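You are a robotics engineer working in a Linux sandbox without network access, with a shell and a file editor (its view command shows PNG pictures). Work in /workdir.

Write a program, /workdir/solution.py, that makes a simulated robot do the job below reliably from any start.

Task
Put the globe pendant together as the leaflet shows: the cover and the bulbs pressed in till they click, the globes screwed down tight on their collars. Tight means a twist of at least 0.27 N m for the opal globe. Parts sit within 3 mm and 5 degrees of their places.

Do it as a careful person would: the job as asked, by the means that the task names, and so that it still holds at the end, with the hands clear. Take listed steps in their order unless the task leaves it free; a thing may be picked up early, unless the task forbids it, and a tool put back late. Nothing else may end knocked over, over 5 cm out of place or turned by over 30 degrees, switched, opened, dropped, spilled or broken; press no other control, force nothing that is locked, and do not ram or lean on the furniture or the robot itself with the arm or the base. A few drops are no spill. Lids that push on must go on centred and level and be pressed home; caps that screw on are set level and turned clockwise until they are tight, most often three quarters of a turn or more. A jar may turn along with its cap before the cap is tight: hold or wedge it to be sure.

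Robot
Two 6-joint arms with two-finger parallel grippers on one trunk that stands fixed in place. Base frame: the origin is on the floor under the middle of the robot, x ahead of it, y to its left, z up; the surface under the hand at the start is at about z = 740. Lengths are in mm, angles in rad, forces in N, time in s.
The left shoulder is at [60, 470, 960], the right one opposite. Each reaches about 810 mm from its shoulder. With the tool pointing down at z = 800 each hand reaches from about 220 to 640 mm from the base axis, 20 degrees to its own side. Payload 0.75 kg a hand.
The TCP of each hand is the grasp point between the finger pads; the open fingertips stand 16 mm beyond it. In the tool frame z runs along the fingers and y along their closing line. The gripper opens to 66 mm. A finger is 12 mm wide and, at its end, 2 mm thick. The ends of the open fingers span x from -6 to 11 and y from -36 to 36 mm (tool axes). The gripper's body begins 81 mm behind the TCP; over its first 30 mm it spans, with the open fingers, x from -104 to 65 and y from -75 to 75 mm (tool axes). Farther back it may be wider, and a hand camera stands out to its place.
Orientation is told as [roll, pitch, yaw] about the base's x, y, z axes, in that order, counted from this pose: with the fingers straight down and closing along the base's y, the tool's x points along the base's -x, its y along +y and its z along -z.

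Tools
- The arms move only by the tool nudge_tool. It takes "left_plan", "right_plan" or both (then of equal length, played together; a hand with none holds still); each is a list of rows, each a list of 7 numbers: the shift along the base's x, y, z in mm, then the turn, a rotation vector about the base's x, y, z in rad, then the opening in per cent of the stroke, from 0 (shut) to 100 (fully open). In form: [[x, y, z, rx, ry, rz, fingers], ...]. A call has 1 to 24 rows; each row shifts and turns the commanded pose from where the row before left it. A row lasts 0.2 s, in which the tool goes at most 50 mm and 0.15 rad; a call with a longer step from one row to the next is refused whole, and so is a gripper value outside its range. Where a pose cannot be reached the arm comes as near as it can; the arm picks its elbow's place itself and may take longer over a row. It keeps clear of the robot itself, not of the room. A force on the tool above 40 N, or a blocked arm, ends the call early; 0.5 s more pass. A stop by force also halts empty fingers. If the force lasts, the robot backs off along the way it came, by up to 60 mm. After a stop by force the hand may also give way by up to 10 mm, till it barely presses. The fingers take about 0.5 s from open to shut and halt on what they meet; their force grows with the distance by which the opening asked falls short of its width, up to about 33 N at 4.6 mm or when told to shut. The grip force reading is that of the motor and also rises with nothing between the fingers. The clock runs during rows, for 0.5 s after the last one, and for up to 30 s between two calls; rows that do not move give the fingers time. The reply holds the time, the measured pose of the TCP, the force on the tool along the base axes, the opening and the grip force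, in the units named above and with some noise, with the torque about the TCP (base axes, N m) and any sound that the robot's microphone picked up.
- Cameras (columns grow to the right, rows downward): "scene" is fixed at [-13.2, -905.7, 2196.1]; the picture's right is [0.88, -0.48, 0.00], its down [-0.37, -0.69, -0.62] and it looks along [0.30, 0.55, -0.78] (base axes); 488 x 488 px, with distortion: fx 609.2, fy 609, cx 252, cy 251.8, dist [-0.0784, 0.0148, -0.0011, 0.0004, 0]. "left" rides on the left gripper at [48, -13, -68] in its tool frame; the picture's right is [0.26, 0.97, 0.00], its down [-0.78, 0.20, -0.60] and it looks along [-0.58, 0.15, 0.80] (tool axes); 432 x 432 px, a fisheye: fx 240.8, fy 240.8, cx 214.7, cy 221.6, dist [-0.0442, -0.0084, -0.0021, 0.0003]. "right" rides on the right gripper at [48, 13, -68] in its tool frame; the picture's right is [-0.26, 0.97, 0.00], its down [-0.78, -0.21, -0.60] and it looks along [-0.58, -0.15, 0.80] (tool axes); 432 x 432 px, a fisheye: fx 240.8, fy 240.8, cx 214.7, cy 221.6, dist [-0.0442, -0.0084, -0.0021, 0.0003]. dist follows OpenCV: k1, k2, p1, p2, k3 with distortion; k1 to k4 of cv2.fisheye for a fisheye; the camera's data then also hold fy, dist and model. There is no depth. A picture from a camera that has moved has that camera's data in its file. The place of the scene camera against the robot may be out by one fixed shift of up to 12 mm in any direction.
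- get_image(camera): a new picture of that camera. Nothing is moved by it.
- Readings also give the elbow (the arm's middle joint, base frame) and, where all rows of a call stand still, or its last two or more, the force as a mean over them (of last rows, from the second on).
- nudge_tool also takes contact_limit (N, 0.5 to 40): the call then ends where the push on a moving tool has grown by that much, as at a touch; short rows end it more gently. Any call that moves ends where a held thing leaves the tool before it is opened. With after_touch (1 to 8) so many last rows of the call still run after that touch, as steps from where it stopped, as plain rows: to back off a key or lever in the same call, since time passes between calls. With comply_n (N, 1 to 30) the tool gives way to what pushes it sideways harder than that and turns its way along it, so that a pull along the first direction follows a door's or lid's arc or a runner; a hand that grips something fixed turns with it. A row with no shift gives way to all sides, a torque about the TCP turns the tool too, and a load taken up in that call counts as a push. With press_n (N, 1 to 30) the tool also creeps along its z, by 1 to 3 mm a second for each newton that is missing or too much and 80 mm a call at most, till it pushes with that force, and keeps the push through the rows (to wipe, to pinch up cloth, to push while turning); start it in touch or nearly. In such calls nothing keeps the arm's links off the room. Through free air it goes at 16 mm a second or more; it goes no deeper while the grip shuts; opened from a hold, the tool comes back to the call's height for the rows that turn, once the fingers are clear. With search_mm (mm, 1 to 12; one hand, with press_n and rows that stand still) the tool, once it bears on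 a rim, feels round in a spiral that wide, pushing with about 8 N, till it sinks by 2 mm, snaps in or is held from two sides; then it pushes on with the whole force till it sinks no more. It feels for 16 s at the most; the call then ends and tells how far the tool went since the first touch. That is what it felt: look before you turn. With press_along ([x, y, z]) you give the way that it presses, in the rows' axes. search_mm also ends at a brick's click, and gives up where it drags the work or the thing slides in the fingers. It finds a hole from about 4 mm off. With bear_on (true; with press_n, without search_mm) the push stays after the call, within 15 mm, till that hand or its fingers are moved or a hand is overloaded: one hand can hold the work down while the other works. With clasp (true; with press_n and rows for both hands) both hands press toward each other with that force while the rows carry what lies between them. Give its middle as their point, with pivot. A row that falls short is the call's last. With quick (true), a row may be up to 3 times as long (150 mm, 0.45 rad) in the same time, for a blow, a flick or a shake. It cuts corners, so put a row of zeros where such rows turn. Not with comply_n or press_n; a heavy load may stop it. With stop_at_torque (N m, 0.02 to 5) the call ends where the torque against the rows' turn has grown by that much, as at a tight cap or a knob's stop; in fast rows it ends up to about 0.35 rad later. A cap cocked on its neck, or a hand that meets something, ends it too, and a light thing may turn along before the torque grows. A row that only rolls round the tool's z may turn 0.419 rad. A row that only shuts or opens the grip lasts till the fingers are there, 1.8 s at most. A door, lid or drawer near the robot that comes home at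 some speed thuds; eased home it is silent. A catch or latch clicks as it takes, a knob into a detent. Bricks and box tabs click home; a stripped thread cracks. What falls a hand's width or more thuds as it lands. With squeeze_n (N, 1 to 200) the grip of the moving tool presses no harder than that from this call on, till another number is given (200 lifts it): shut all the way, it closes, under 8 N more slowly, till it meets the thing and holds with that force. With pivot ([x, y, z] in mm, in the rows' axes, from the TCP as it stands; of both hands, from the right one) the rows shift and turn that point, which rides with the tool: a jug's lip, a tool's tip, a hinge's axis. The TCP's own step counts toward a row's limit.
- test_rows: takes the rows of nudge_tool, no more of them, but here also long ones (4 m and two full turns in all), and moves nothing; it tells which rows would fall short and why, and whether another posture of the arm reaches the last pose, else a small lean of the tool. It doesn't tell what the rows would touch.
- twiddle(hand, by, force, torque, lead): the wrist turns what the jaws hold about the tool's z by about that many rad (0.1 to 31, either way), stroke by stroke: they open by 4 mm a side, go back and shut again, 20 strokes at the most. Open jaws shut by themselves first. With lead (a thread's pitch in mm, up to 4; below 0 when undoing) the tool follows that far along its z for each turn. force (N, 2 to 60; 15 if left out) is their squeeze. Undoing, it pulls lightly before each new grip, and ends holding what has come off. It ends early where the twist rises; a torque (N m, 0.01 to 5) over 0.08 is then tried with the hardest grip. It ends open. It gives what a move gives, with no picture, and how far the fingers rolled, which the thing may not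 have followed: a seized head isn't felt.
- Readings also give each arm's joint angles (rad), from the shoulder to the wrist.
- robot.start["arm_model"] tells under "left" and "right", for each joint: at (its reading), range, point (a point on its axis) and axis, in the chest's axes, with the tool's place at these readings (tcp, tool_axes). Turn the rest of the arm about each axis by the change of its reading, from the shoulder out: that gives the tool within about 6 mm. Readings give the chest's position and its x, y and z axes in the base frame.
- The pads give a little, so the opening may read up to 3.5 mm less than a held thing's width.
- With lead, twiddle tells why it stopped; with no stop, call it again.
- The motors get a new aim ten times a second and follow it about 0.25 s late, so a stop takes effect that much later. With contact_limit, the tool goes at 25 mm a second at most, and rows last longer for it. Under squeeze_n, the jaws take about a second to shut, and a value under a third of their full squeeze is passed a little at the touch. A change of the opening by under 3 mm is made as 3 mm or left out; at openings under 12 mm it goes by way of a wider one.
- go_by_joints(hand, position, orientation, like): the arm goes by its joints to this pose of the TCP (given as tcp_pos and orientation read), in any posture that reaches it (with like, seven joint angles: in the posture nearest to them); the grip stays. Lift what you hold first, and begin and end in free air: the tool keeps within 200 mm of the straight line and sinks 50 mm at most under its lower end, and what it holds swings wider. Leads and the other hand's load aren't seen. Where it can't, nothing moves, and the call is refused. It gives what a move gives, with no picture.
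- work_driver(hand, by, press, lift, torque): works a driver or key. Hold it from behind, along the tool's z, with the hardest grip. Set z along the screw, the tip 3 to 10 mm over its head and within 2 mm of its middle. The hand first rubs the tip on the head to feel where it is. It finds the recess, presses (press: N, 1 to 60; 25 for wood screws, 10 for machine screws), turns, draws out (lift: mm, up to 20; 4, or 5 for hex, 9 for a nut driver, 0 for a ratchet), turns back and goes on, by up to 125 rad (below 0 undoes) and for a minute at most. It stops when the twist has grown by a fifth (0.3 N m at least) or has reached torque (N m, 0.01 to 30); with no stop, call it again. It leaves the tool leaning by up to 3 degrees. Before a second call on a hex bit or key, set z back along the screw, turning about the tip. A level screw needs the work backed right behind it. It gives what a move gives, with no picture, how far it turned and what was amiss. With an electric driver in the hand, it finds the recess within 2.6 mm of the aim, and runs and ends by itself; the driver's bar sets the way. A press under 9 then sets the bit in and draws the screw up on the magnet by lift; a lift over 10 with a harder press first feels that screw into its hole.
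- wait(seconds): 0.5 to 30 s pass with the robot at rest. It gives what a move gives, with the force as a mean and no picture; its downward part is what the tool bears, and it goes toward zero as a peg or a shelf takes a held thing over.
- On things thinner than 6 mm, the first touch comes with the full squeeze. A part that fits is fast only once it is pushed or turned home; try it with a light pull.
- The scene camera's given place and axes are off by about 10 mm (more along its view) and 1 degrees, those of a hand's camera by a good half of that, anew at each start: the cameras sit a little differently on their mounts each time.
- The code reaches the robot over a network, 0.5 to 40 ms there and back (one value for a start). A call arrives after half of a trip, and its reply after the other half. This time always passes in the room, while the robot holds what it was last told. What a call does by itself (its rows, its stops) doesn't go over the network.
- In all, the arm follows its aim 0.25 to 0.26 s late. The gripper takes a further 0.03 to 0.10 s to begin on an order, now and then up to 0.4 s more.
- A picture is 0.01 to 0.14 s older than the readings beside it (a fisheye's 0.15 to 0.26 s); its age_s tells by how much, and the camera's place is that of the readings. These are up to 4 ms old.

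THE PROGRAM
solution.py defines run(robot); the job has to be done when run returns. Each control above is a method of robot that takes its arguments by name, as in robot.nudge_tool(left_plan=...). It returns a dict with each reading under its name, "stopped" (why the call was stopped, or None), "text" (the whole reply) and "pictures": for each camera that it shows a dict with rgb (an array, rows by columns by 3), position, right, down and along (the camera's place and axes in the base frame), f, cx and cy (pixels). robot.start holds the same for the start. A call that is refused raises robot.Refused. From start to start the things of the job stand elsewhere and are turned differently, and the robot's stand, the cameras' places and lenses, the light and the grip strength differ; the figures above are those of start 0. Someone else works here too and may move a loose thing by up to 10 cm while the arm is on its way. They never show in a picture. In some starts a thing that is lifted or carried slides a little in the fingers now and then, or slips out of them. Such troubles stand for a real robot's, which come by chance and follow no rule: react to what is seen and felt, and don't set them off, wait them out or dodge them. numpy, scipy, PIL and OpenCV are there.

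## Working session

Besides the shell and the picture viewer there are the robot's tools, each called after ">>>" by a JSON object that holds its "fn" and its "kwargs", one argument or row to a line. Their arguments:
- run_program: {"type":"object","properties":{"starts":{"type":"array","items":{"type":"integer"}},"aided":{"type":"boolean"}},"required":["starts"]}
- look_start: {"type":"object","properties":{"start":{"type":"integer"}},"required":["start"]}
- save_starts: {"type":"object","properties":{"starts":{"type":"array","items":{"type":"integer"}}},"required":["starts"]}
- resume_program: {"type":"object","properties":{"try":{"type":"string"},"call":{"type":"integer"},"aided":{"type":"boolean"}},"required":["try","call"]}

Start 0 reads:
clock: 0.0
left_tcp_pos: [328.7, 127.8, 985.0]
left_orientation: [0.012, 0.01, -0.004]
left_force: [0.3, 0.5, 0.5]
left_moment: [0.01, -0.02, 0.0]
left_width: 66.0
left_finger_force: 0.0
left_joint angles: [0.904, 0.286, 0.0, 1.438, 0.002, 1.433, 0.901]
left_elbow: [147.9, 357.9, 1230.8]
right_tcp_pos: [358.6, -212.7, 994.2]
right_orientation: [-0.012, 0.012, 0.003]
right_force: [-0.2, -0.2, -0.2]
right_moment: [0.01, -0.01, 0.0]
right_width: 66.0
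right_finger_force: 0.1
right_joint angles: [0.712, 0.147, 0.0, 1.607, 0.0, 1.407, 0.707]
right_elbow: [138.0, -402.9, 1248.1]
chest position: [-0.1, -0.0, 959.9]
chest axes: [[1.0, 0.0, 0.0], [0.0, 1.0, 0.0], [0.0, 0.0, 1.0]]
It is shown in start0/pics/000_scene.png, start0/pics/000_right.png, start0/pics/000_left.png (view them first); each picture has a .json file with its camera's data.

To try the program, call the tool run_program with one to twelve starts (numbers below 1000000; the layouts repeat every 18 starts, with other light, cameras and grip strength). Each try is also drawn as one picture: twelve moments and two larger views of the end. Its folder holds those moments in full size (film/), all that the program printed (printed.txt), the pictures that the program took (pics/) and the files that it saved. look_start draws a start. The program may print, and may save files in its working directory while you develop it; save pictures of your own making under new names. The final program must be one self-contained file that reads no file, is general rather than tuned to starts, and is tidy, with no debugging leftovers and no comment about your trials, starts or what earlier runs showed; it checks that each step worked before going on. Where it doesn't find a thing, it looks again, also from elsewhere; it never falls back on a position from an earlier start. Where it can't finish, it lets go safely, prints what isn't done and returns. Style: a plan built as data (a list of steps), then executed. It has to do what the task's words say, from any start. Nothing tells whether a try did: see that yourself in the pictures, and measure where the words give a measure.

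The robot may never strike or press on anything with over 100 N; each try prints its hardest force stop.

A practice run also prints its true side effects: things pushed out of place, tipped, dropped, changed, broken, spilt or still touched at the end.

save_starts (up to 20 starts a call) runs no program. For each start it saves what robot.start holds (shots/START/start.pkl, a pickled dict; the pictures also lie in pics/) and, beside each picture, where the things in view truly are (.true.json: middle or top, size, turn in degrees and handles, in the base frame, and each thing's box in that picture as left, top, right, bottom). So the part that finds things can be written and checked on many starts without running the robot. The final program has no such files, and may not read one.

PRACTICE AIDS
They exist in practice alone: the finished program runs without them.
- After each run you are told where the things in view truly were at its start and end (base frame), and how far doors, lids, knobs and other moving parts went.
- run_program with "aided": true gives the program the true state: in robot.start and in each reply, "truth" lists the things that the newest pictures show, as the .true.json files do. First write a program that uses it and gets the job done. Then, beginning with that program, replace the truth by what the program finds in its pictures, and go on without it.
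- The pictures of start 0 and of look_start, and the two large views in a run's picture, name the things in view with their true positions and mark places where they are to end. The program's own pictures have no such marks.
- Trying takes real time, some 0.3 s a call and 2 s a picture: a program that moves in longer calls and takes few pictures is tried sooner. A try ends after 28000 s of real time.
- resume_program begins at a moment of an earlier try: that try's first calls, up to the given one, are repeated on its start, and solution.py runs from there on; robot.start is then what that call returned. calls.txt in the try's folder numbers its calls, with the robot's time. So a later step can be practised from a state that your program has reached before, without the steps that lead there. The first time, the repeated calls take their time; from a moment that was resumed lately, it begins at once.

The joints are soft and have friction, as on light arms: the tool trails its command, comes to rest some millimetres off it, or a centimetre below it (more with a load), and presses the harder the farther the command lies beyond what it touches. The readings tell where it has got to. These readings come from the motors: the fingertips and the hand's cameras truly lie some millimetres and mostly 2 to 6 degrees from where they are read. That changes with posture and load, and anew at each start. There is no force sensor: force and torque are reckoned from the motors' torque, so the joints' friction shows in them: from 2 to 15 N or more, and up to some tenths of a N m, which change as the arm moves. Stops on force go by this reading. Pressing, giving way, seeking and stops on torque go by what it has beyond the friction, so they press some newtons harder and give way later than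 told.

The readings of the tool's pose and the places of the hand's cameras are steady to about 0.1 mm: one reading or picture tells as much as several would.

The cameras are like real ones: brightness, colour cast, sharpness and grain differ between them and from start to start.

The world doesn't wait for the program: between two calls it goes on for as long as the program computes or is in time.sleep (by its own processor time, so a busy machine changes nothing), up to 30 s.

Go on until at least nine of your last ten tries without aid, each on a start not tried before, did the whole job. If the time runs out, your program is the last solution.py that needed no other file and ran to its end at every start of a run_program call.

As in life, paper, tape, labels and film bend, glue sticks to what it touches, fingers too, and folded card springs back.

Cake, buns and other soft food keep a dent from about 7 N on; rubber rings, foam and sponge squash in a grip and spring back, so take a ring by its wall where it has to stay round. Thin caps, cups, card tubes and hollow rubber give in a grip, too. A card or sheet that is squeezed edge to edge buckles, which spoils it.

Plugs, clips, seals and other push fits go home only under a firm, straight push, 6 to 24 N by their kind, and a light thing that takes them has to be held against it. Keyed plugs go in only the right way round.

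```bash
cd /workdir && ls -laR . | head -50 && cat start0/pics/*.json; nproc; python3 -V
```

```text
.:
total 16
drwxr-xr-x  4 agent agent 4096 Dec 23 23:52 .
drwxr-xr-x 22 root  root  4096 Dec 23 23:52 ..
drwxr-xr-x  2 agent agent 4096 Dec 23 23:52 pics
drwxr-xr-x  3 agent agent 4096 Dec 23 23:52 start0

./pics:
total 8
drwxr-xr-x 2 agent agent 4096 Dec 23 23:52 .
drwxr-xr-x 4 agent agent 4096 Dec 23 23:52 ..

./start0:
total 12
drwxr-xr-x 3 agent agent 4096 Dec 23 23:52 .
drwxr-xr-x 4 agent agent 4096 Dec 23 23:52 ..
drwxr-xr-x 2 agent agent 4096 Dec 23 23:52 pics

./start0/pics:
total 920
drwxr-xr-x 2 agent agent   4096 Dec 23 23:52 .
drwxr-xr-x 3 agent agent   4096 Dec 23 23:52 ..
-rw-r--r-- 1 agent agent    273 Jan  1  1970 000_left.json
-rw-r--r-- 1 agent agent 249059 Jan  1  1970 000_left.png
-rw-r--r-- 1 agent agent    275 Jan  1  1970 000_right.json
-rw-r--r-- 1 agent agent 282133 Jan  1  1970 000_right.png
-rw-r--r-- 1 agent agent    276 Jan  1  1970 000_scene.json
-rw-r--r-- 1 agent agent 385755 Jan  1  1970 000_scene.png
{"position": [281.0, 114.5, 1052.8], "right": [-0.2537, 0.9672, 0.0163], "down": [0.7815, 0.195, 0.5926], "along": [0.5699, 0.1631, -0.8054], "f": 240.8, "cx": 214.7, "cy": 221.6, "fy": 240.8, "dist": [-0.0442, -0.0084, -0.0021, 0.0003], "model": "fisheye", "age_s": 0.248}{"position": [311.6, -199.0, 1061.7], "right": [0.2507, 0.968, -0.0118], "down": [0.7824, -0.1954, 0.5913], "along": [0.5701, -0.1575, -0.8064], "f": 240.8, "cx": 214.7, "cy": 221.6, "fy": 240.8, "dist": [-0.0442, -0.0084, -0.0021, 0.0003], "model": "fisheye", "age_s": 0.18}{"position": [-13.2, -905.7, 2196.1], "right": [0.8794, -0.4762, 0.0], "down": [-0.3735, -0.6898, -0.6202], "along": [0.2953, 0.5454, -0.7845], "f": 609.2, "cx": 252.0, "cy": 251.8, "fy": 609.0, "dist":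 [-0.0784, 0.0148, -0.0011, 0.0004, 0], "model": "radial", "age_s": 0.092}2
Python 3.13.15
```

View /workdir/start0/pics/000_scene.png

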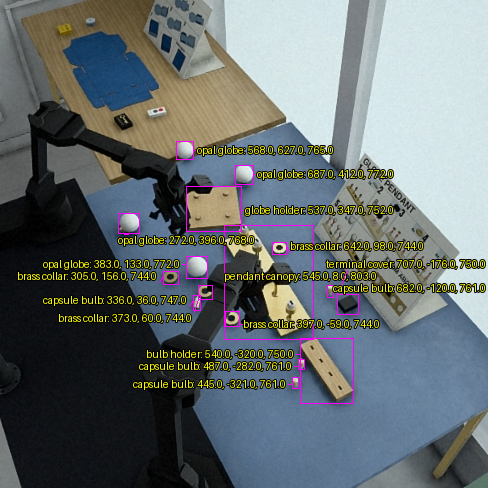

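View /workdir/start0/pics/000_right.png

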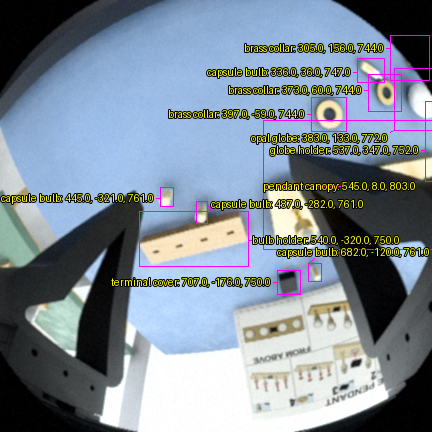

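View /workdir/start0/pics/000_left.png

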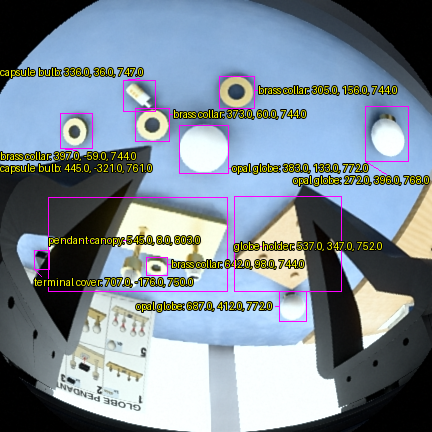

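>>> {"fn": "save_starts", "kwargs": {
  "starts": [0,1,2,3,4,5,6,7,8,9,10,11,12,13,14,15,16,17]
}}

```text
shots/0: start.pkl, pics/000_scene.true.json, pics/000_right.true.json, pics/000_left.true.json
shots/1: start.pkl, pics/000_scene.true.json, pics/000_right.true.json, pics/000_left.true.json
shots/2: start.pkl, pics/000_scene.true.json, pics/000_right.true.json, pics/000_left.true.json
shots/3: start.pkl, pics/000_scene.true.json, pics/000_right.true.json, pics/000_left.true.json
shots/4: start.pkl, pics/000_scene.true.json, pics/000_right.true.json, pics/000_left.true.json
shots/5: start.pkl, pics/000_scene.true.json, pics/000_right.true.json, pics/000_left.true.json
shots/6: start.pkl, pics/000_scene.true.json, pics/000_right.true.json, pics/000_left.true.json
shots/7: start.pkl, pics/000_scene.true.json, pics/000_right.true.json, pics/000_left.true.json
shots/8: start.pkl, pics/000_scene.true.json, pics/000_right.true.json, pics/000_left.true.json
shots/9: start.pkl, pics/000_scene.true.json, pics/000_right.true.json, pics/000_left.true.json
shots/10: start.pkl, pics/000_scene.true.json, pics/000_right.true.json, pics/000_left.true.json
shots/11: start.pkl, pics/000_scene.true.json, pics/000_right.true.json, pics/000_left.true.json
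shots/12: start.pkl, pics/000_scene.true.json, pics/000_right.true.json, pics/000_left.true.json
shots/13: start.pkl, pics/000_scene.true.json, pics/000_right.true.json, pics/000_left.true.json
shots/14: start.pkl, pics/000_scene.true.json, pics/000_right.true.json, pics/000_left.true.json
shots/15: start.pkl, pics/000_scene.true.json, pics/000_right.true.json, pics/000_left.true.json
shots/16: start.pkl, pics/000_scene.true.json, pics/000_right.true.json, pics/000_left.true.json
shots/17: start.pkl, pics/000_scene.true.json, pics/000_right.true.json, pics/000_left.true.json
```

```bash
cd /workdir && ls -R shots/0; python3 -c "
import json,pickle
d=json.load(open('shots/0/pics/000_scene.true.json'))
print(type(d))
for k in (d if isinstance(d,list) else d.items()): print(k)
s=pickle.load(open('shots/0/start.pkl','rb'))
for k,v in s.items():
    if k=='pictures':
        for c,p in v.items(): print(c,{a:(b if a!='rgb' else b.shape) for a,b in p.items()})
    else: print(k,':',v)
"
```

```text
shots/0:
pics
start.pkl

shots/0/pics:
000_left.json
000_left.png
000_left.true.json
000_right.json
000_right.png
000_right.true.json
000_scene.json
000_scene.png
000_scene.true.json
<class 'dict'>
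('time_s', 0.0)
('things', [{'name': 'pendant canopy', 'centre': [545.0, 8.0, 803.0], 'size': [380.0, 100.0, 127.0], 'yaw': -93.0, 'tilt': 0, 'foot_top_z': [740.0, 867.0], 'box': [224, 225, 313, 339]}, {'name': 'brass collar', 'centre': [305.0, 156.0, 744.0], 'size': [42.0, 40.0, 9.0], 'yaw': 113.0, 'tilt': 0, 'foot_top_z': [740.0, 749.0], 'box': [163, 271, 178, 284]}, {'name': 'brass collar', 'centre': [373.0, 60.0, 744.0], 'size': [42.0, 40.0, 9.0], 'yaw': -79.0, 'tilt': 0, 'foot_top_z': [740.0, 749.0], 'box': [198, 285, 212, 299]}, {'name': 'brass collar', 'centre': [397.0, -59.0, 744.0], 'size': [42.0, 40.0, 9.0], 'yaw': 50.0, 'tilt': 0, 'foot_top_z': [740.0, 749.0], 'box': [225, 311, 239, 326]}, {'name': 'brass collar', 'centre': [642.0, 98.0, 744.0], 'size': [42.0, 40.0, 9.0], 'yaw': 86.0, 'tilt': 0, 'foot_top_z': [740.0, 749.0], 'box': [272, 242, 286, 254]}, {'name': 'terminal cover', 'centre': [707.0, -176.0, 750.0], 'size': [46.0, 36.0, 20.0], 'yaw': 0.0, 'tilt': 0, 'foot_top_z': [740.0, 760.0], 'box': [337, 294, 358, 314]}, {'name': 'capsule bulb', 'centre': [336.0, 36.0, 747.0], 'size': [15.0, 15.0, 42.0], 'yaw': -40.0, 'tilt': 91, 'foot_top_z': [738.0, 756.0], 'box': [193, 295, 200, 310]}, {'name': 'opal globe', 'centre': [568.0, 627.0, 765.0], 'size': [60.0, 60.0, 64.0], 'yaw': -7.0, 'tilt': 78, 'foot_top_z': [719.0, 811.0], 'box': [176, 141, 193, 159]}, {'name': 'capsule bulb', 'centre': [682.0, -120.0, 761.0], 'size': [15.0, 15.0, 42.0], 'yaw': 102.0, 'tilt': 0, 'foot_top_z': [740.0, 782.0], 'box': [327, 285, 333, 297]}, {'name': 'opal globe', 'centre': [383.0, 133.0, 772.0], 'size': [60.0, 60.0, 64.0], 'yaw': -173.0, 'tilt': 0, 'foot_top_z': [740.0, 804.0], 'box': [186, 256, 207, 278]}, {'name': 'capsule bulb', 'centre': [445.0, -321.0, 761.0], 'size': [15.0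, 15.0, 42.0], 'yaw': 23.0, 'tilt': 0, 'foot_top_z': [740.0, 782.0], 'box': [292, 377, 298, 388]}, {'name': 'opal globe', 'centre': [687.0, 412.0, 772.0], 'size': [60.0, 60.0, 64.0], 'yaw': -137.0, 'tilt': 0, 'foot_top_z': [740.0, 804.0], 'box': [235, 165, 253, 184]}, {'name': 'capsule bulb', 'centre': [487.0, -282.0, 761.0], 'size': [15.0, 15.0, 42.0], 'yaw': 174.0, 'tilt': 0, 'foot_top_z': [740.0, 782.0], 'box': [298, 359, 304, 369]}, {'name': 'opal globe', 'centre': [272.0, 396.0, 768.0], 'size': [60.0, 60.0, 64.0], 'yaw': 23.0, 'tilt': 61, 'foot_top_z': [722.0, 815.0], 'box': [118, 213, 139, 233]}, {'name': 'bulb holder', 'centre': [540.0, -320.0, 750.0], 'size': [180.0, 50.0, 20.0], 'yaw': -90.0, 'tilt': 0, 'foot_top_z': [740.0, 760.0], 'box': [300, 338, 353, 403]}, {'name': 'globe holder', 'centre': [537.0, 347.0, 752.0], 'size': [170.0, 170.0, 24.0], 'yaw': -112.0, 'tilt': 0, 'foot_top_z': [740.0, 764.0], 'box': [186, 186, 241, 231]}])
stopped : None
text : clock: 0.0
left_tcp_pos: [328.7, 127.8, 985.0]
left_orientation: [0.012, 0.01, -0.004]
left_force: [0.3, 0.5, 0.5]
left_moment: [0.01, -0.02, 0.0]
left_width: 66.0
left_finger_force: 0.0
left_joint angles: [0.904, 0.286, 0.0, 1.438, 0.002, 1.433, 0.901]
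left_elbow: [147.9, 357.9, 1230.8]
right_tcp_pos: [358.6, -212.7, 994.2]
right_orientation: [-0.012, 0.012, 0.003]
right_force: [-0.2, -0.2, -0.2]
right_moment: [0.01, -0.01, 0.0]
right_width: 66.0
right_finger_force: 0.1
right_joint angles: [0.712, 0.147, 0.0, 1.607, 0.0, 1.407, 0.707]
right_elbow: [138.0, -402.9, 1248.1]
chest position: [-0.1, -0.0, 959.9]
chest axes: [[1.0, 0.0, 0.0], [0.0, 1.0, 0.0], [0.0, 0.0, 1.0]]
clock : 0.0
left_tcp_pos : [328.7, 127.8, 985.0]
left_orientation : [0.012, 0.01, -0.004]
left_force : [0.3, 0.5, 0.5]
left_moment : [0.01, -0.02, 0.0]
left_width : 66.0
left_finger_force : 0.0
left_joint angles : [0.904, 0.286, 0.0, 1.438, 0.002, 1.433, 0.901]
left_elbow : [147.9, 357.9, 1230.8]
right_tcp_pos : [358.6, -212.7, 994.2]
right_orientation : [-0.012, 0.012, 0.003]
right_force : [-0.2, -0.2, -0.2]
right_moment : [0.01, -0.01, 0.0]
right_width : 66.0
right_finger_force : 0.1
right_joint angles : [0.712, 0.147, 0.0, 1.607, 0.0, 1.407, 0.707]
right_elbow : [138.0, -402.9, 1248.1]
chest position : [-0.1, -0.0, 959.9]
chest axes : [[1.0, 0.0, 0.0], [0.0, 1.0, 0.0], [0.0, 0.0, 1.0]]
scene {'position': array([ -13.2, -905.7, 2196.1]), 'right': array([ 0.8794, -0.4762,  0.    ]), 'down': array([-0.3735, -0.6898, -0.6202]), 'along': array([ 0.2953,  0.5454, -0.7845]), 'f': 609.2, 'cx': 252.0, 'cy': 251.8, 'fy': 609.0, 'dist': array([-0.0784,  0.0148, -0.0011,  0.0004,  0.    ]), 'model': 'radial', 'age_s': 0.092, 'rgb': (488, 488, 3)}
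right {'position': array([ 311.6, -199. , 1061.7]), 'right': array([ 0.2507,  0.968 , -0.0118]), 'down': array([ 0.7824, -0.1954,  0.5913]), 'along': array([ 0.5701, -0.1575, -0.8064]), 'f': 240.8, 'cx': 214.7, 'cy': 221.6, 'fy': 240.8, 'dist': array([-0.0442, -0.0084, -0.0021,  0.0003]), 'model': 'fisheye', 'age_s': 0.18, 'rgb': (432, 432, 3)}
left {'position': array([ 281. ,  114.5, 1052.8]), 'right': array([-0.2537,  0.9672,  0.0163]), 'down': array([0.7815, 0.195 , 0.5926]), 'along': array([ 0.5699,  0.1631, -0.8054]), 'f': 240.8, 'cx': 214.7, 'cy': 221.6, 'fy': 240.8, 'dist': array([-0.0442, -0.0084, -0.0021,  0.0003]), 'model': 'fisheye', 'age_s': 0.248, 'rgb': (432, 432, 3)}
arm_model : {'left': {'at': [0.90495, 0.28676, 0.0, 1.4385, 0.0014, 1.43361, 0.89989], 'range': [[-3.05433, 3.05433], [-1.81514, 1.22173], [0.0, 0.0], [0.03491, 3.10669], [-3.05433, 3.05433], [-1.8326, 2.19911], [-3.05433, 3.05433]], 'point': [[60.0, 470.0, -48.0], [60.0, 470.0, 0.0], [60.0, 470.0, 0.0], [147.7, 358.4, 270.9], [269.8, 203.0, 240.2], [330.8, 125.3, 224.8], [329.6, 126.6, 120.1]], 'axis': [[0.0, 0.0, -1.0], [0.7864, 0.6178, 0.0], [0.0, 0.0, 0.0], [0.7864, 0.6178, 0.0], [-0.6104, 0.777, 0.1538], [0.7862, 0.6179, -0.0015], [0.0117, -0.0126, 0.9999]], 'slides': [False, False, False, False, False, False, False], 'tcp': [328.6, 127.8, 25.1], 'tool_axes': [[-0.9999, 0.0039, 0.011], [0.004, 0.9999, 0.0125], [-0.0109, 0.0126, -0.9999]]}, 'right': {'at': [0.7114, 0.14573, 0.0, 1.60675, -0.00087, 1.40621, 0.70721], 'range': [[-3.05433, 3.05433], [-1.81514, 1.22173], [0.0, 0.0], [0.03491, 3.10669], [-3.05433, 3.05433], [-1.8326, 2.19911], [-3.05433, 3.05433]], 'point': [[60.0, -470.0, -48.1], [60.0, -470.0, 0.0], [60.0, -470.0, 0.0], [137.6, -403.1, 288.2], [286.6, -274.6, 252.0], [361.1,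 -210.4, 234.0], [359.8, -211.6, 129.2]], 'axis': [[0.0, 0.0, 1.0], [-0.653, 0.7574, 0.0], [0.0, 0.0, 0.0], [-0.653, 0.7574, 0.0], [0.7449, 0.6422, -0.1807], [-0.6531, 0.7573, -0.0008], [-0.0124, -0.0118, -0.9999]], 'slides': [False, False, False, False, False, False, False], 'tcp': [358.7, -212.8, 34.2], 'tool_axes': [[-0.9999, -0.0035, 0.0116], [-0.0036, 0.9999, -0.0117], [-0.0116, -0.0118, -0.9999]]}}
```

```bash
cd /workdir && python3 -c "
import cv2,scipy,numpy,PIL; print(cv2.__version__,scipy.__version__,numpy.__version__,PIL.__version__)"; pip list 2>/dev/null; free -g; df -h /workdir; which gcc g++ cc clang; lscpu | head -30
```

```text
4.12.0 1.16.1 2.3.5 12.3.0
               total        used        free      shared  buff/cache   available
Mem:               3           0           3           0           0           3
Swap:              0           0           0
Filesystem      Size  Used Avail Use% Mounted on
/dev/vda        252G  1.4G   80G   2% /which: no gcc in (/usr/local/sbin:/usr/local/bin:/usr/sbin:/usr/bin:/sbin:/bin)
which: no g++ in (/usr/local/sbin:/usr/local/bin:/usr/sbin:/usr/bin:/sbin:/bin)
which: no cc in (/usr/local/sbin:/usr/local/bin:/usr/sbin:/usr/bin:/sbin:/bin)
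which: no clang in (/usr/local/sbin:/usr/local/bin:/usr/sbin:/usr/bin:/sbin:/bin)
bash: lscpu: command not found
```

```bash
cd /workdir && mkdir -p v && python3 -c "
import pickle,numpy as np,cv2
S=[pickle.load(open(f'shots/{i}/start.pkl','rb')) for i in range(18)]
for k in range(2):
  ims=[cv2.resize(S[i]['pictures']['scene']['rgb'],(600,600),interpolation=cv2.INTER_CUBIC) for i in range(9*k,9*k+9)]
  m=np.vstack([np.hstack(ims[3*r:3*r+3]) for r in range(3)])
  cv2.imwrite(f'v/scene{k}.png',m[...,::-1])
for s in S:
  print([ (c,p['rgb'].shape[:2],p['f'],p['position'].tolist()) for c,p in s['pictures'].items()], s['chest position'], s['arm_model']['left']['point'][1])
"
python3 -c "
import json
for i in range(18):
  T={}
  for c in ['scene','left','right']:
    d=json.load(open(f'shots/{i}/pics/000_{c}.true.json'))
    for t in d['things']: T[(t['name'],tuple(t['centre']))]=t
  print('---',i)
  for n in sorted(set(k[0] for k in T)):
    L=[t for k,t in T.items() if k[0]==n]
    print(' ',n,[int(x) for x in L[0]['size']],' '.join('(%d %d %d y%d t%d)'%(*t['centre'],t['yaw'],t['tilt']) for t in L))
"
```

```text
[('scene', (488, 488), 609.2, [-13.2, -905.7, 2196.1]), ('right', (432, 432), 240.8, [311.6, -199.0, 1061.7]), ('left', (432, 432), 240.8, [281.0, 114.5, 1052.8])] [-0.1, -0.0, 959.9] [60.0, 470.0, 0.0]
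[('scene', (488, 488), 460.6, [241.7, 817.4, 1428.5]), ('right', (432, 432), 240.8, [273.8, -132.8, 1099.7]), ('left', (432, 432), 240.8, [316.3, 191.8, 1095.9])] [0.1, -0.0, 960.0] [60.0, 470.0, 0.0]
[('scene', (488, 488), 459.9, [248.0, -742.9, 1382.9]), ('right', (432, 432), 240.8, [273.7, -125.2, 1088.9]), ('left', (432, 432), 240.8, [285.1, 104.2, 1106.8])] [0.1, -0.0, 959.9] [60.0, 470.0, 0.0]
[('scene', (488, 488), 596.6, [-98.4, -456.0, 1954.6]), ('right', (432, 432), 240.8, [299.3, -44.8, 1028.6]), ('left', (432, 432), 240.8, [306.8, 214.4, 1135.6])] [0.1, 0.0, 960.0] [60.0, 470.0, 0.0]
[('scene', (488, 488), 435.0, [360.6, -798.2, 1366.0]), ('right', (432, 432), 240.8, [352.2, -218.2, 1057.3]), ('left', (432, 432), 240.8, [229.3, 68.9, 1128.8])] [-0.0, -0.0, 960.0] [60.0, 470.0, 0.0]
[('scene', (488, 488), 442.2, [236.8, 781.3, 1405.0]), ('right', (432, 432), 240.8, [322.1, -188.1, 1085.4]), ('left', (432, 432), 240.8, [284.4, 108.6, 1100.0])] [0.2, 0.1, 960.0] [60.0, 470.0, 0.0]
[('scene', (488, 488), 609.2, [-103.3, 666.2, 1769.4]), ('right', (432, 432), 240.8, [331.6, -258.1, 1075.9]), ('left', (432, 432), 240.8, [305.1, -1.6, 1028.1])] [0.2, 0.1, 960.1] [60.0, 470.0, 0.0]
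[('scene', (488, 488), 609.2, [195.2, 915.8, 1760.1]), ('right', (432, 432), 240.8, [398.0, -319.0, 1084.2]), ('left', (432, 432), 240.8, [299.1, 48.1, 1072.6])] [0.1, 0.0, 959.8] [60.0, 470.0, 0.0]
[('scene', (488, 488), 485.4, [33.6, -383.2, 1592.4]), ('right', (432, 432), 240.8, [320.0, -185.0, 1105.3]), ('left', (432, 432), 240.8, [281.5, 114.4, 1091.9])] [-0.2, -0.0, 960.2] [60.0, 470.0, 0.0]
[('scene', (488, 488), 597.8, [112.5, -1043.8, 1525.2]), ('right', (432, 432), 240.8, [320.5, -185.8, 1106.2]), ('left', (432, 432), 240.8, [286.7, 103.0, 1071.9])] [-0.1, -0.0, 960.0] [60.0, 470.0, 0.0]
[('scene', (488, 488), 445.2, [322.7, 553.2, 1632.4]), ('right', (432, 432), 240.8, [255.3, -168.2, 1154.9]), ('left', (432, 432), 240.8, [233.8, 50.0, 1122.6])] [0.0, -0.0, 960.1] [60.0, 470.0, 0.0]
[('scene', (488, 488), 567.7, [51.9, 812.9, 1357.7]), ('right', (432, 432), 240.8, [288.0, -97.2, 1098.5]), ('left', (432, 432), 240.8, [278.4, 126.2, 1100.2])] [0.2, -0.1, 960.0] [60.0, 470.0, 0.0]
[('scene', (488, 488), 455.7, [204.8, -155.4, 1809.0]), ('right', (432, 432), 240.8, [217.4, -100.8, 1134.5]), ('left', (432, 432), 240.8, [272.8, 136.0, 1101.9])] [-0.0, -0.2, 960.1] [60.0, 470.0, 0.0]
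[('scene', (488, 488), 490.8, [184.8, 811.2, 1418.7]), ('right', (432, 432), 240.8, [220.0, -94.3, 1129.3]), ('left', (432, 432), 240.8, [277.0, 126.0, 1091.4])] [0.0, -0.0, 960.0] [60.0, 470.0, 0.0]
[('scene', (488, 488), 480.4, [267.3, 646.2, 1436.5]), ('right', (432, 432), 240.8, [323.2, -319.7, 1065.0]), ('left', (432, 432), 240.8, [238.7, 17.4, 1120.3])] [0.0, 0.1, 960.2] [60.0, 470.0, 0.0]
[('scene', (488, 488), 474.4, [175.9, -708.0, 1611.2]), ('right', (432, 432), 240.8, [364.0, -262.7, 1075.7]), ('left', (432, 432), 240.8, [302.5, 65.5, 1068.8])] [-0.0, 0.0, 960.0] [60.0, 470.0, 0.0]
[('scene', (488, 488), 552.6, [-287.7, 875.9, 1811.2]), ('right', (432, 432), 240.8, [260.0, -162.3, 1137.5]), ('left', (432, 432), 240.8, [320.1, 650.5, 1018.9])] [0.0, -0.2, 959.9] [60.0, 470.0, 0.0]
[('scene', (488, 488), 579.7, [152.7, -974.6, 1793.1]), ('right', (432, 432), 240.8, [320.7, -237.0, 1088.0]), ('left', (432, 432), 240.8, [296.3, 63.3, 1089.8])] [-0.0, -0.2, 959.9] [60.0, 470.0, 0.0]
--- 0
  brass collar [42, 40, 9] (305 156 744 y113 t0) (373 60 744 y-79 t0) (397 -59 744 y50 t0) (642 98 744 y86 t0)
  bulb holder [180, 50, 20] (540 -320 750 y-90 t0)
  capsule bulb [15, 15, 42] (336 36 747 y-40 t91) (682 -120 761 y102 t0) (445 -321 761 y23 t0) (487 -282 761 y174 t0)
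  globe holder [170, 170, 24] (537 347 752 y-112 t0)
  opal globe [60, 60, 64] (568 627 765 y-7 t78) (383 133 772 y-173 t0) (687 412 772 y-137 t0) (272 396 768 y23 t61)
  pendant canopy [380, 100, 127] (545 8 803 y-93 t0)
  terminal cover [46, 36, 20] (707 -176 750 y0 t0)
--- 1
  brass collar [42, 40, 9] (689 128 744 y-162 t0) (433 -174 744 y29 t0) (367 269 744 y164 t0) (319 -210 744 y-85 t0)
  bulb holder [180, 50, 20] (540 -320 750 y-90 t0)
  capsule bulb [15, 15, 42] (625 -412 761 y-51 t0) (356 -225 761 y-138 t0) (675 -132 761 y104 t0) (387 -85 761 y127 t0)
  globe holder [170, 170, 24] (558 294 752 y-89 t0)
  opal globe [60, 60, 64] (687 351 772 y-133 t0) (555 452 772 y45 t0) (344 86 768 y30 t61) (671 35 772 y110 t0)
  pendant canopy [380, 100, 127] (570 0 803 y-90 t0)
  terminal cover [46, 36, 20] (448 23 750 y-156 t0)
--- 2
  brass collar [42, 40, 9] (377 -81 744 y108 t0) (343 192 744 y-68 t0) (331 117 744 y-58 t0) (348 314 744 y-101 t0)
  bulb holder [180, 50, 20] (490 -270 750 y-90 t0)
  capsule bulb [15, 15, 42] (409 -389 761 y45 t0) (570 -330 761 y-33 t0) (413 -14 761 y19 t0) (419 -193 761 y98 t0)
  opal globe [60, 60, 64] (408 93 772 y-38 t0) (580 427 786 y-123 t0) (492 329 772 y-105 t0) (482 483 772 y21 t0)
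  pendant canopy [380, 100, 127] (562 60 803 y-103 t0)
  terminal cover [46, 36, 20] (254 -151 750 y40 t0)
--- 3
  brass collar [42, 40, 9] (449 250 744 y-177 t0) (282 46 744 y130 t0) (386 112 744 y154 t0) (434 26 744 y30 t0)
  bulb holder [180, 50, 20] (384 -241 750 y-81 t0)
  capsule bulb [15, 15, 42] (628 -104 761 y-35 t0) (430 -303 761 y-117 t0) (365 45 761 y36 t0) (468 -345 761 y88 t0)
  globe holder [170, 170, 24] (495 410 752 y-90 t0)
  opal globe [60, 60, 64] (417 423 786 y38 t0) (488 538 772 y91 t0) (340 239 772 y63 t0) (616 522 772 y-24 t0)
  pendant canopy [380, 100, 127] (549 115 803 y88 t0)
  terminal cover [46, 36, 20] (341 -82 750 y64 t0)
--- 4
  brass collar [42, 40, 9] (276 64 744 y144 t0) (304 -156 744 y99 t0) (447 -11 744 y157 t0) (284 -303 744 y-86 t0)
  bulb holder [180, 50, 20] (460 -368 750 y-99 t0)
  capsule bulb [15, 15, 42] (541 -410 761 y-158 t0) (389 -408 761 y89 t0) (467 -182 761 y-28 t0) (433 -464 761 y-114 t0)
  globe holder [170, 170, 24] (495 260 752 y-90 t0)
  opal globe [60, 60, 64] (401 -20 772 y-119 t0) (545 376 772 y-96 t0) (628 243 772 y150 t0) (363 250 772 y87 t0)
  pendant canopy [380, 100, 127] (577 -59 803 y-80 t0)
  terminal cover [46, 36, 20] (575 -316 750 y150 t0)
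--- 5
  brass collar [42, 40, 9] (351 -103 744 y-120 t0) (625 -26 744 y71 t0) (327 114 744 y-16 t0) (407 22 744 y177 t0)
  bulb holder [180, 50, 20] (460 -352 750 y-69 t0)
  capsule bulb [15, 15, 42] (375 -250 761 y-141 t0) (427 58 761 y-76 t0) (379 -216 761 y-72 t0) (425 -352 761 y-98 t0)
  globe holder [170, 170, 24] (495 260 752 y-90 t0)
  opal globe [60, 60, 64] (516 400 772 y-76 t0) (636 302 772 y-142 t0) (329 69 772 y7 t0) (648 -210 768 y-35 t61)
  pendant canopy [380, 100, 127] (520 -50 803 y-90 t0)
  terminal cover [46, 36, 20] (614 -296 750 y-56 t0)
--- 6
  brass collar [42, 40, 9] (326 10 744 y96 t0) (459 105 744 y-152 t0) (346 -139 744 y79 t0) (226 -192 744 y-16 t0)
  bulb holder [180, 50, 20] (561 -413 750 y-109 t0)
  capsule bulb [15, 15, 42] (484 -487 761 y-154 t0) (398 -250 761 y-169 t0) (430 -158 761 y-2 t0) (491 -439 747 y-110 t91)
  globe holder [170, 170, 24] (495 260 752 y-90 t0)
  opal globe [60, 60, 64] (643 215 772 y-54 t0) (340 247 772 y89 t0) (368 172 772 y-5 t0) (263 285 772 y102 t153)
  pendant canopy [380, 100, 127] (600 -45 803 y-94 t0)
  terminal cover [46, 36, 20] (432 -366 750 y76 t0)
--- 7
  brass collar [42, 40, 9] (329 184 744 y5 t0) (615 43 744 y-165 t0) (316 -246 744 y150 t0) (615 -347 744 y36 t0)
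  bulb holder [180, 50, 20] (490 -370 750 y-90 t0)
  capsule bulb [15, 15, 42] (508 -522 761 y-45 t0) (445 -257 761 y109 t0) (427 -68 761 y-5 t0) (603 -185 761 y-45 t0)
  globe holder [170, 170, 24] (495 260 752 y-90 t0)
  opal globe [60, 60, 64] (353 259 772 y-130 t0) (464 395 772 y-8 t0) (339 13 772 y16 t0) (614 323 772 y-83 t0)
  pendant canopy [380, 100, 127] (514 -39 803 y-89 t0)
  terminal cover [46, 36, 20] (677 -241 750 y34 t0)
--- 8
  brass collar [42, 40, 9] (393 -68 744 y164 t0) (323 128 744 y-23 t0) (418 -168 744 y83 t0) (618 -291 744 y-84 t0)
  bulb holder [180, 50, 20] (504 -268 750 y-92 t0)
  capsule bulb [15, 15, 42] (618 -207 761 y-106 t0) (622 -297 761 y33 t0) (404 -174 770 y-165 t0) (571 -264 748 y-79 t91)
  globe holder [170, 170, 24] (485 401 752 y-97 t0)
  opal globe [60, 60, 64] (503 505 772 y2 t0) (613 418 772 y-166 t0) (640 128 772 y-114 t0) (336 338 772 y-99 t0)
  pendant canopy [380, 100, 127] (523 46 803 y-93 t0)
  terminal cover [46, 36, 20] (328 41 750 y54 t0)
--- 9
  brass collar [42, 40, 9] (735 348 744 y-157 t0) (380 82 744 y-7 t0) (251 96 744 y-137 t0) (311 -179 744 y-132 t0)
  bulb holder [180, 50, 20] (490 -220 750 y-90 t0)
  capsule bulb [15, 15, 42] (389 -296 761 y-65 t0) (549 -289 761 y-28 t0) (511 -353 761 y165 t0) (570 -200 761 y-73 t0)
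  globe holder [170, 170, 24] (449 412 752 y-85 t0)
  opal globe [60, 60, 64] (408 361 786 y78 t0) (411 178 772 y166 t0) (632 313 772 y179 t0) (511 421 786 y16 t0)
  pendant canopy [380, 100, 127] (522 113 803 y-88 t0)
  terminal cover [46, 36, 20] (623 66 750 y-24 t0)
--- 10
  brass collar [42, 40, 9] (687 213 744 y-142 t0) (270 -65 744 y101 t0) (616 -65 744 y90 t0) (413 -255 744 y69 t0)
  bulb holder [180, 50, 20] (511 -356 750 y-106 t0)
  capsule bulb [15, 15, 42] (390 -404 761 y-4 t0) (519 -522 761 y-27 t0) (445 -289 747 y60 t91) (422 -431 761 y26 t0)
  globe holder [170, 170, 24] (495 260 752 y-90 t0)
  opal globe [60, 60, 64] (418 398 772 y-5 t0) (522 390 772 y-160 t0) (410 105 769 y174 t98) (391 47 772 y143 t0)
  pendant canopy [380, 100, 127] (520 -50 803 y-90 t0)
  terminal cover [46, 36, 20] (608 -178 750 y-89 t0)
--- 11
  brass collar [42, 40, 9] (443 249 744 y-36 t0) (431 -39 744 y68 t0) (318 370 744 y-134 t0) (615 -188 744 y-117 t0)
  bulb holder [180, 50, 20] (490 -220 750 y-90 t0)
  capsule bulb [15, 15, 42] (387 -192 761 y110 t0) (336 -60 761 y-15 t0) (404 -284 761 y-40 t0) (494 -329 761 y-90 t0)
  globe holder [170, 170, 24] (495 417 752 y-90 t0)
  opal globe [60, 60, 64] (498 457 786 y-66 t0) (378 151 772 y0 t0) (329 247 772 y94 t0) (633 468 772 y9 t0)
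  pendant canopy [380, 100, 127] (562 103 803 y-82 t0)
  terminal cover [46, 36, 20] (308 117 750 y-98 t0)
--- 12
  brass collar [42, 40, 9] (321 85 744 y-114 t0) (308 305 744 y53 t0) (423 142 744 y175 t0) (383 -158 744 y75 t0)
  bulb holder [180, 50, 20] (490 -320 750 y-90 t0)
  capsule bulb [15, 15, 42] (411 -152 761 y25 t0) (394 -251 761 y-4 t0) (564 -398 761 y-39 t0) (522 -444 761 y-60 t0)
  globe holder [170, 170, 24] (495 310 752 y-90 t0)
  opal globe [60, 60, 64] (480 451 772 y-174 t0) (572 378 786 y-114 t0) (322 98 781 y-80 t0) (425 -5 772 y-178 t0)
  pendant canopy [380, 100, 127] (572 -7 803 y-103 t0)
  terminal cover [46, 36, 20] (297 -275 750 y175 t0)
--- 13
  brass collar [42, 40, 9] (400 -66 744 y-157 t0) (628 57 744 y13 t0) (343 280 744 y170 t0) (299 -179 744 y-54 t0)
  bulb holder [180, 50, 20] (490 -270 750 y-90 t0)
  capsule bulb [15, 15, 42] (620 -131 761 y-117 t0) (544 -276 761 y15 t0) (380 -332 761 y-27 t0)
  globe holder [170, 170, 24] (495 360 752 y-90 t0)
  opal globe [60, 60, 64] (620 452 772 y-43 t0) (365 430 772 y156 t0) (354 282 781 y-166 t0) (618 326 772 y-175 t0)
  pendant canopy [380, 100, 127] (528 39 803 y-90 t0)
  terminal cover [46, 36, 20] (254 -85 750 y-134 t0)
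--- 14
  brass collar [42, 40, 9] (388 -54 744 y123 t0) (319 198 744 y113 t0) (507 -105 744 y-89 t0) (463 -21 744 y79 t0)
  bulb holder [180, 50, 20] (423 -259 750 y-71 t0)
  capsule bulb [15, 15, 42] (532 -421 761 y-162 t0) (359 -111 761 y-105 t0) (474 -518 761 y118 t0) (469 -349 761 y-127 t0)
  globe holder [170, 170, 24] (457 273 752 y-89 t0)
  opal globe [60, 60, 64] (638 320 772 y-79 t0) (413 290 786 y-66 t0) (530 227 786 y-42 t0) (353 35 772 y63 t0)
  pendant canopy [380, 100, 127] (610 -114 803 y-86 t0)
  terminal cover [46, 36, 20] (591 -389 750 y-59 t0)
--- 15
  brass collar [42, 40, 9] (398 228 744 y-67 t0) (484 -131 744 y121 t0) (370 -170 744 y104 t0) (690 -466 744 y-40 t0)
  bulb holder [180, 50, 20] (590 -420 750 y-90 t0)
  capsule bulb [15, 15, 42] (462 -434 761 y-63 t0) (369 -208 761 y65 t0) (673 -430 761 y91 t0) (433 -185 761 y-124 t0)
  globe holder [170, 170, 24] (595 210 752 y-90 t0)
  opal globe [60, 60, 64] (562 462 768 y169 t63) (670 352 772 y173 t0) (725 221 772 y-169 t0) (420 133 772 y108 t0)
  pendant canopy [380, 100, 127] (608 -117 803 y-85 t0)
  terminal cover [46, 36, 20] (347 -297 750 y-91 t0)
--- 16
  brass collar [42, 40, 9] (398 72 744 y-31 t0) (295 47 744 y-48 t0) (319 -144 744 y53 t0) (299 194 744 y93 t0)
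  bulb holder [180, 50, 20] (490 -320 750 y-90 t0)
  capsule bulb [15, 15, 42] (577 -289 761 y115 t0) (601 -188 761 y24 t0) (541 -260 761 y45 t0) (438 -427 761 y175 t0)
  key case [70, 45, 18] (390 900 749 y-85 t0)
  opal globe [60, 60, 64] (621 454 772 y-10 t0) (340 323 772 y-98 t0) (623 83 772 y28 t0) (640 290 772 y-17 t0)
  pendant canopy [380, 100, 127] (501 12 803 y-93 t0)
  terminal cover [46, 36, 20] (604 -15 750 y62 t0)
--- 17
  brass collar [42, 40, 9] (364 -163 744 y110 t0) (357 107 744 y-57 t0) (604 -170 744 y170 t0) (279 5 744 y-11 t0)
  bulb holder [180, 50, 20] (545 -357 750 y-105 t0)
  capsule bulb [15, 15, 42] (466 -503 761 y83 t0) (390 -433 761 y-107 t0) (428 -294 761 y-35 t0) (558 -448 761 y126 t0)
  globe holder [170, 170, 24] (472 260 752 y-87 t0)
  opal globe [60, 60, 64] (386 368 772 y94 t0) (546 375 772 y169 t0) (432 270 786 y-71 t0) (635 216 772 y-161 t0)
  pendant canopy [380, 100, 127] (514 -51 803 y-90 t0)
  terminal cover [46, 36, 20] (405 -94 750 y11 t0)
```

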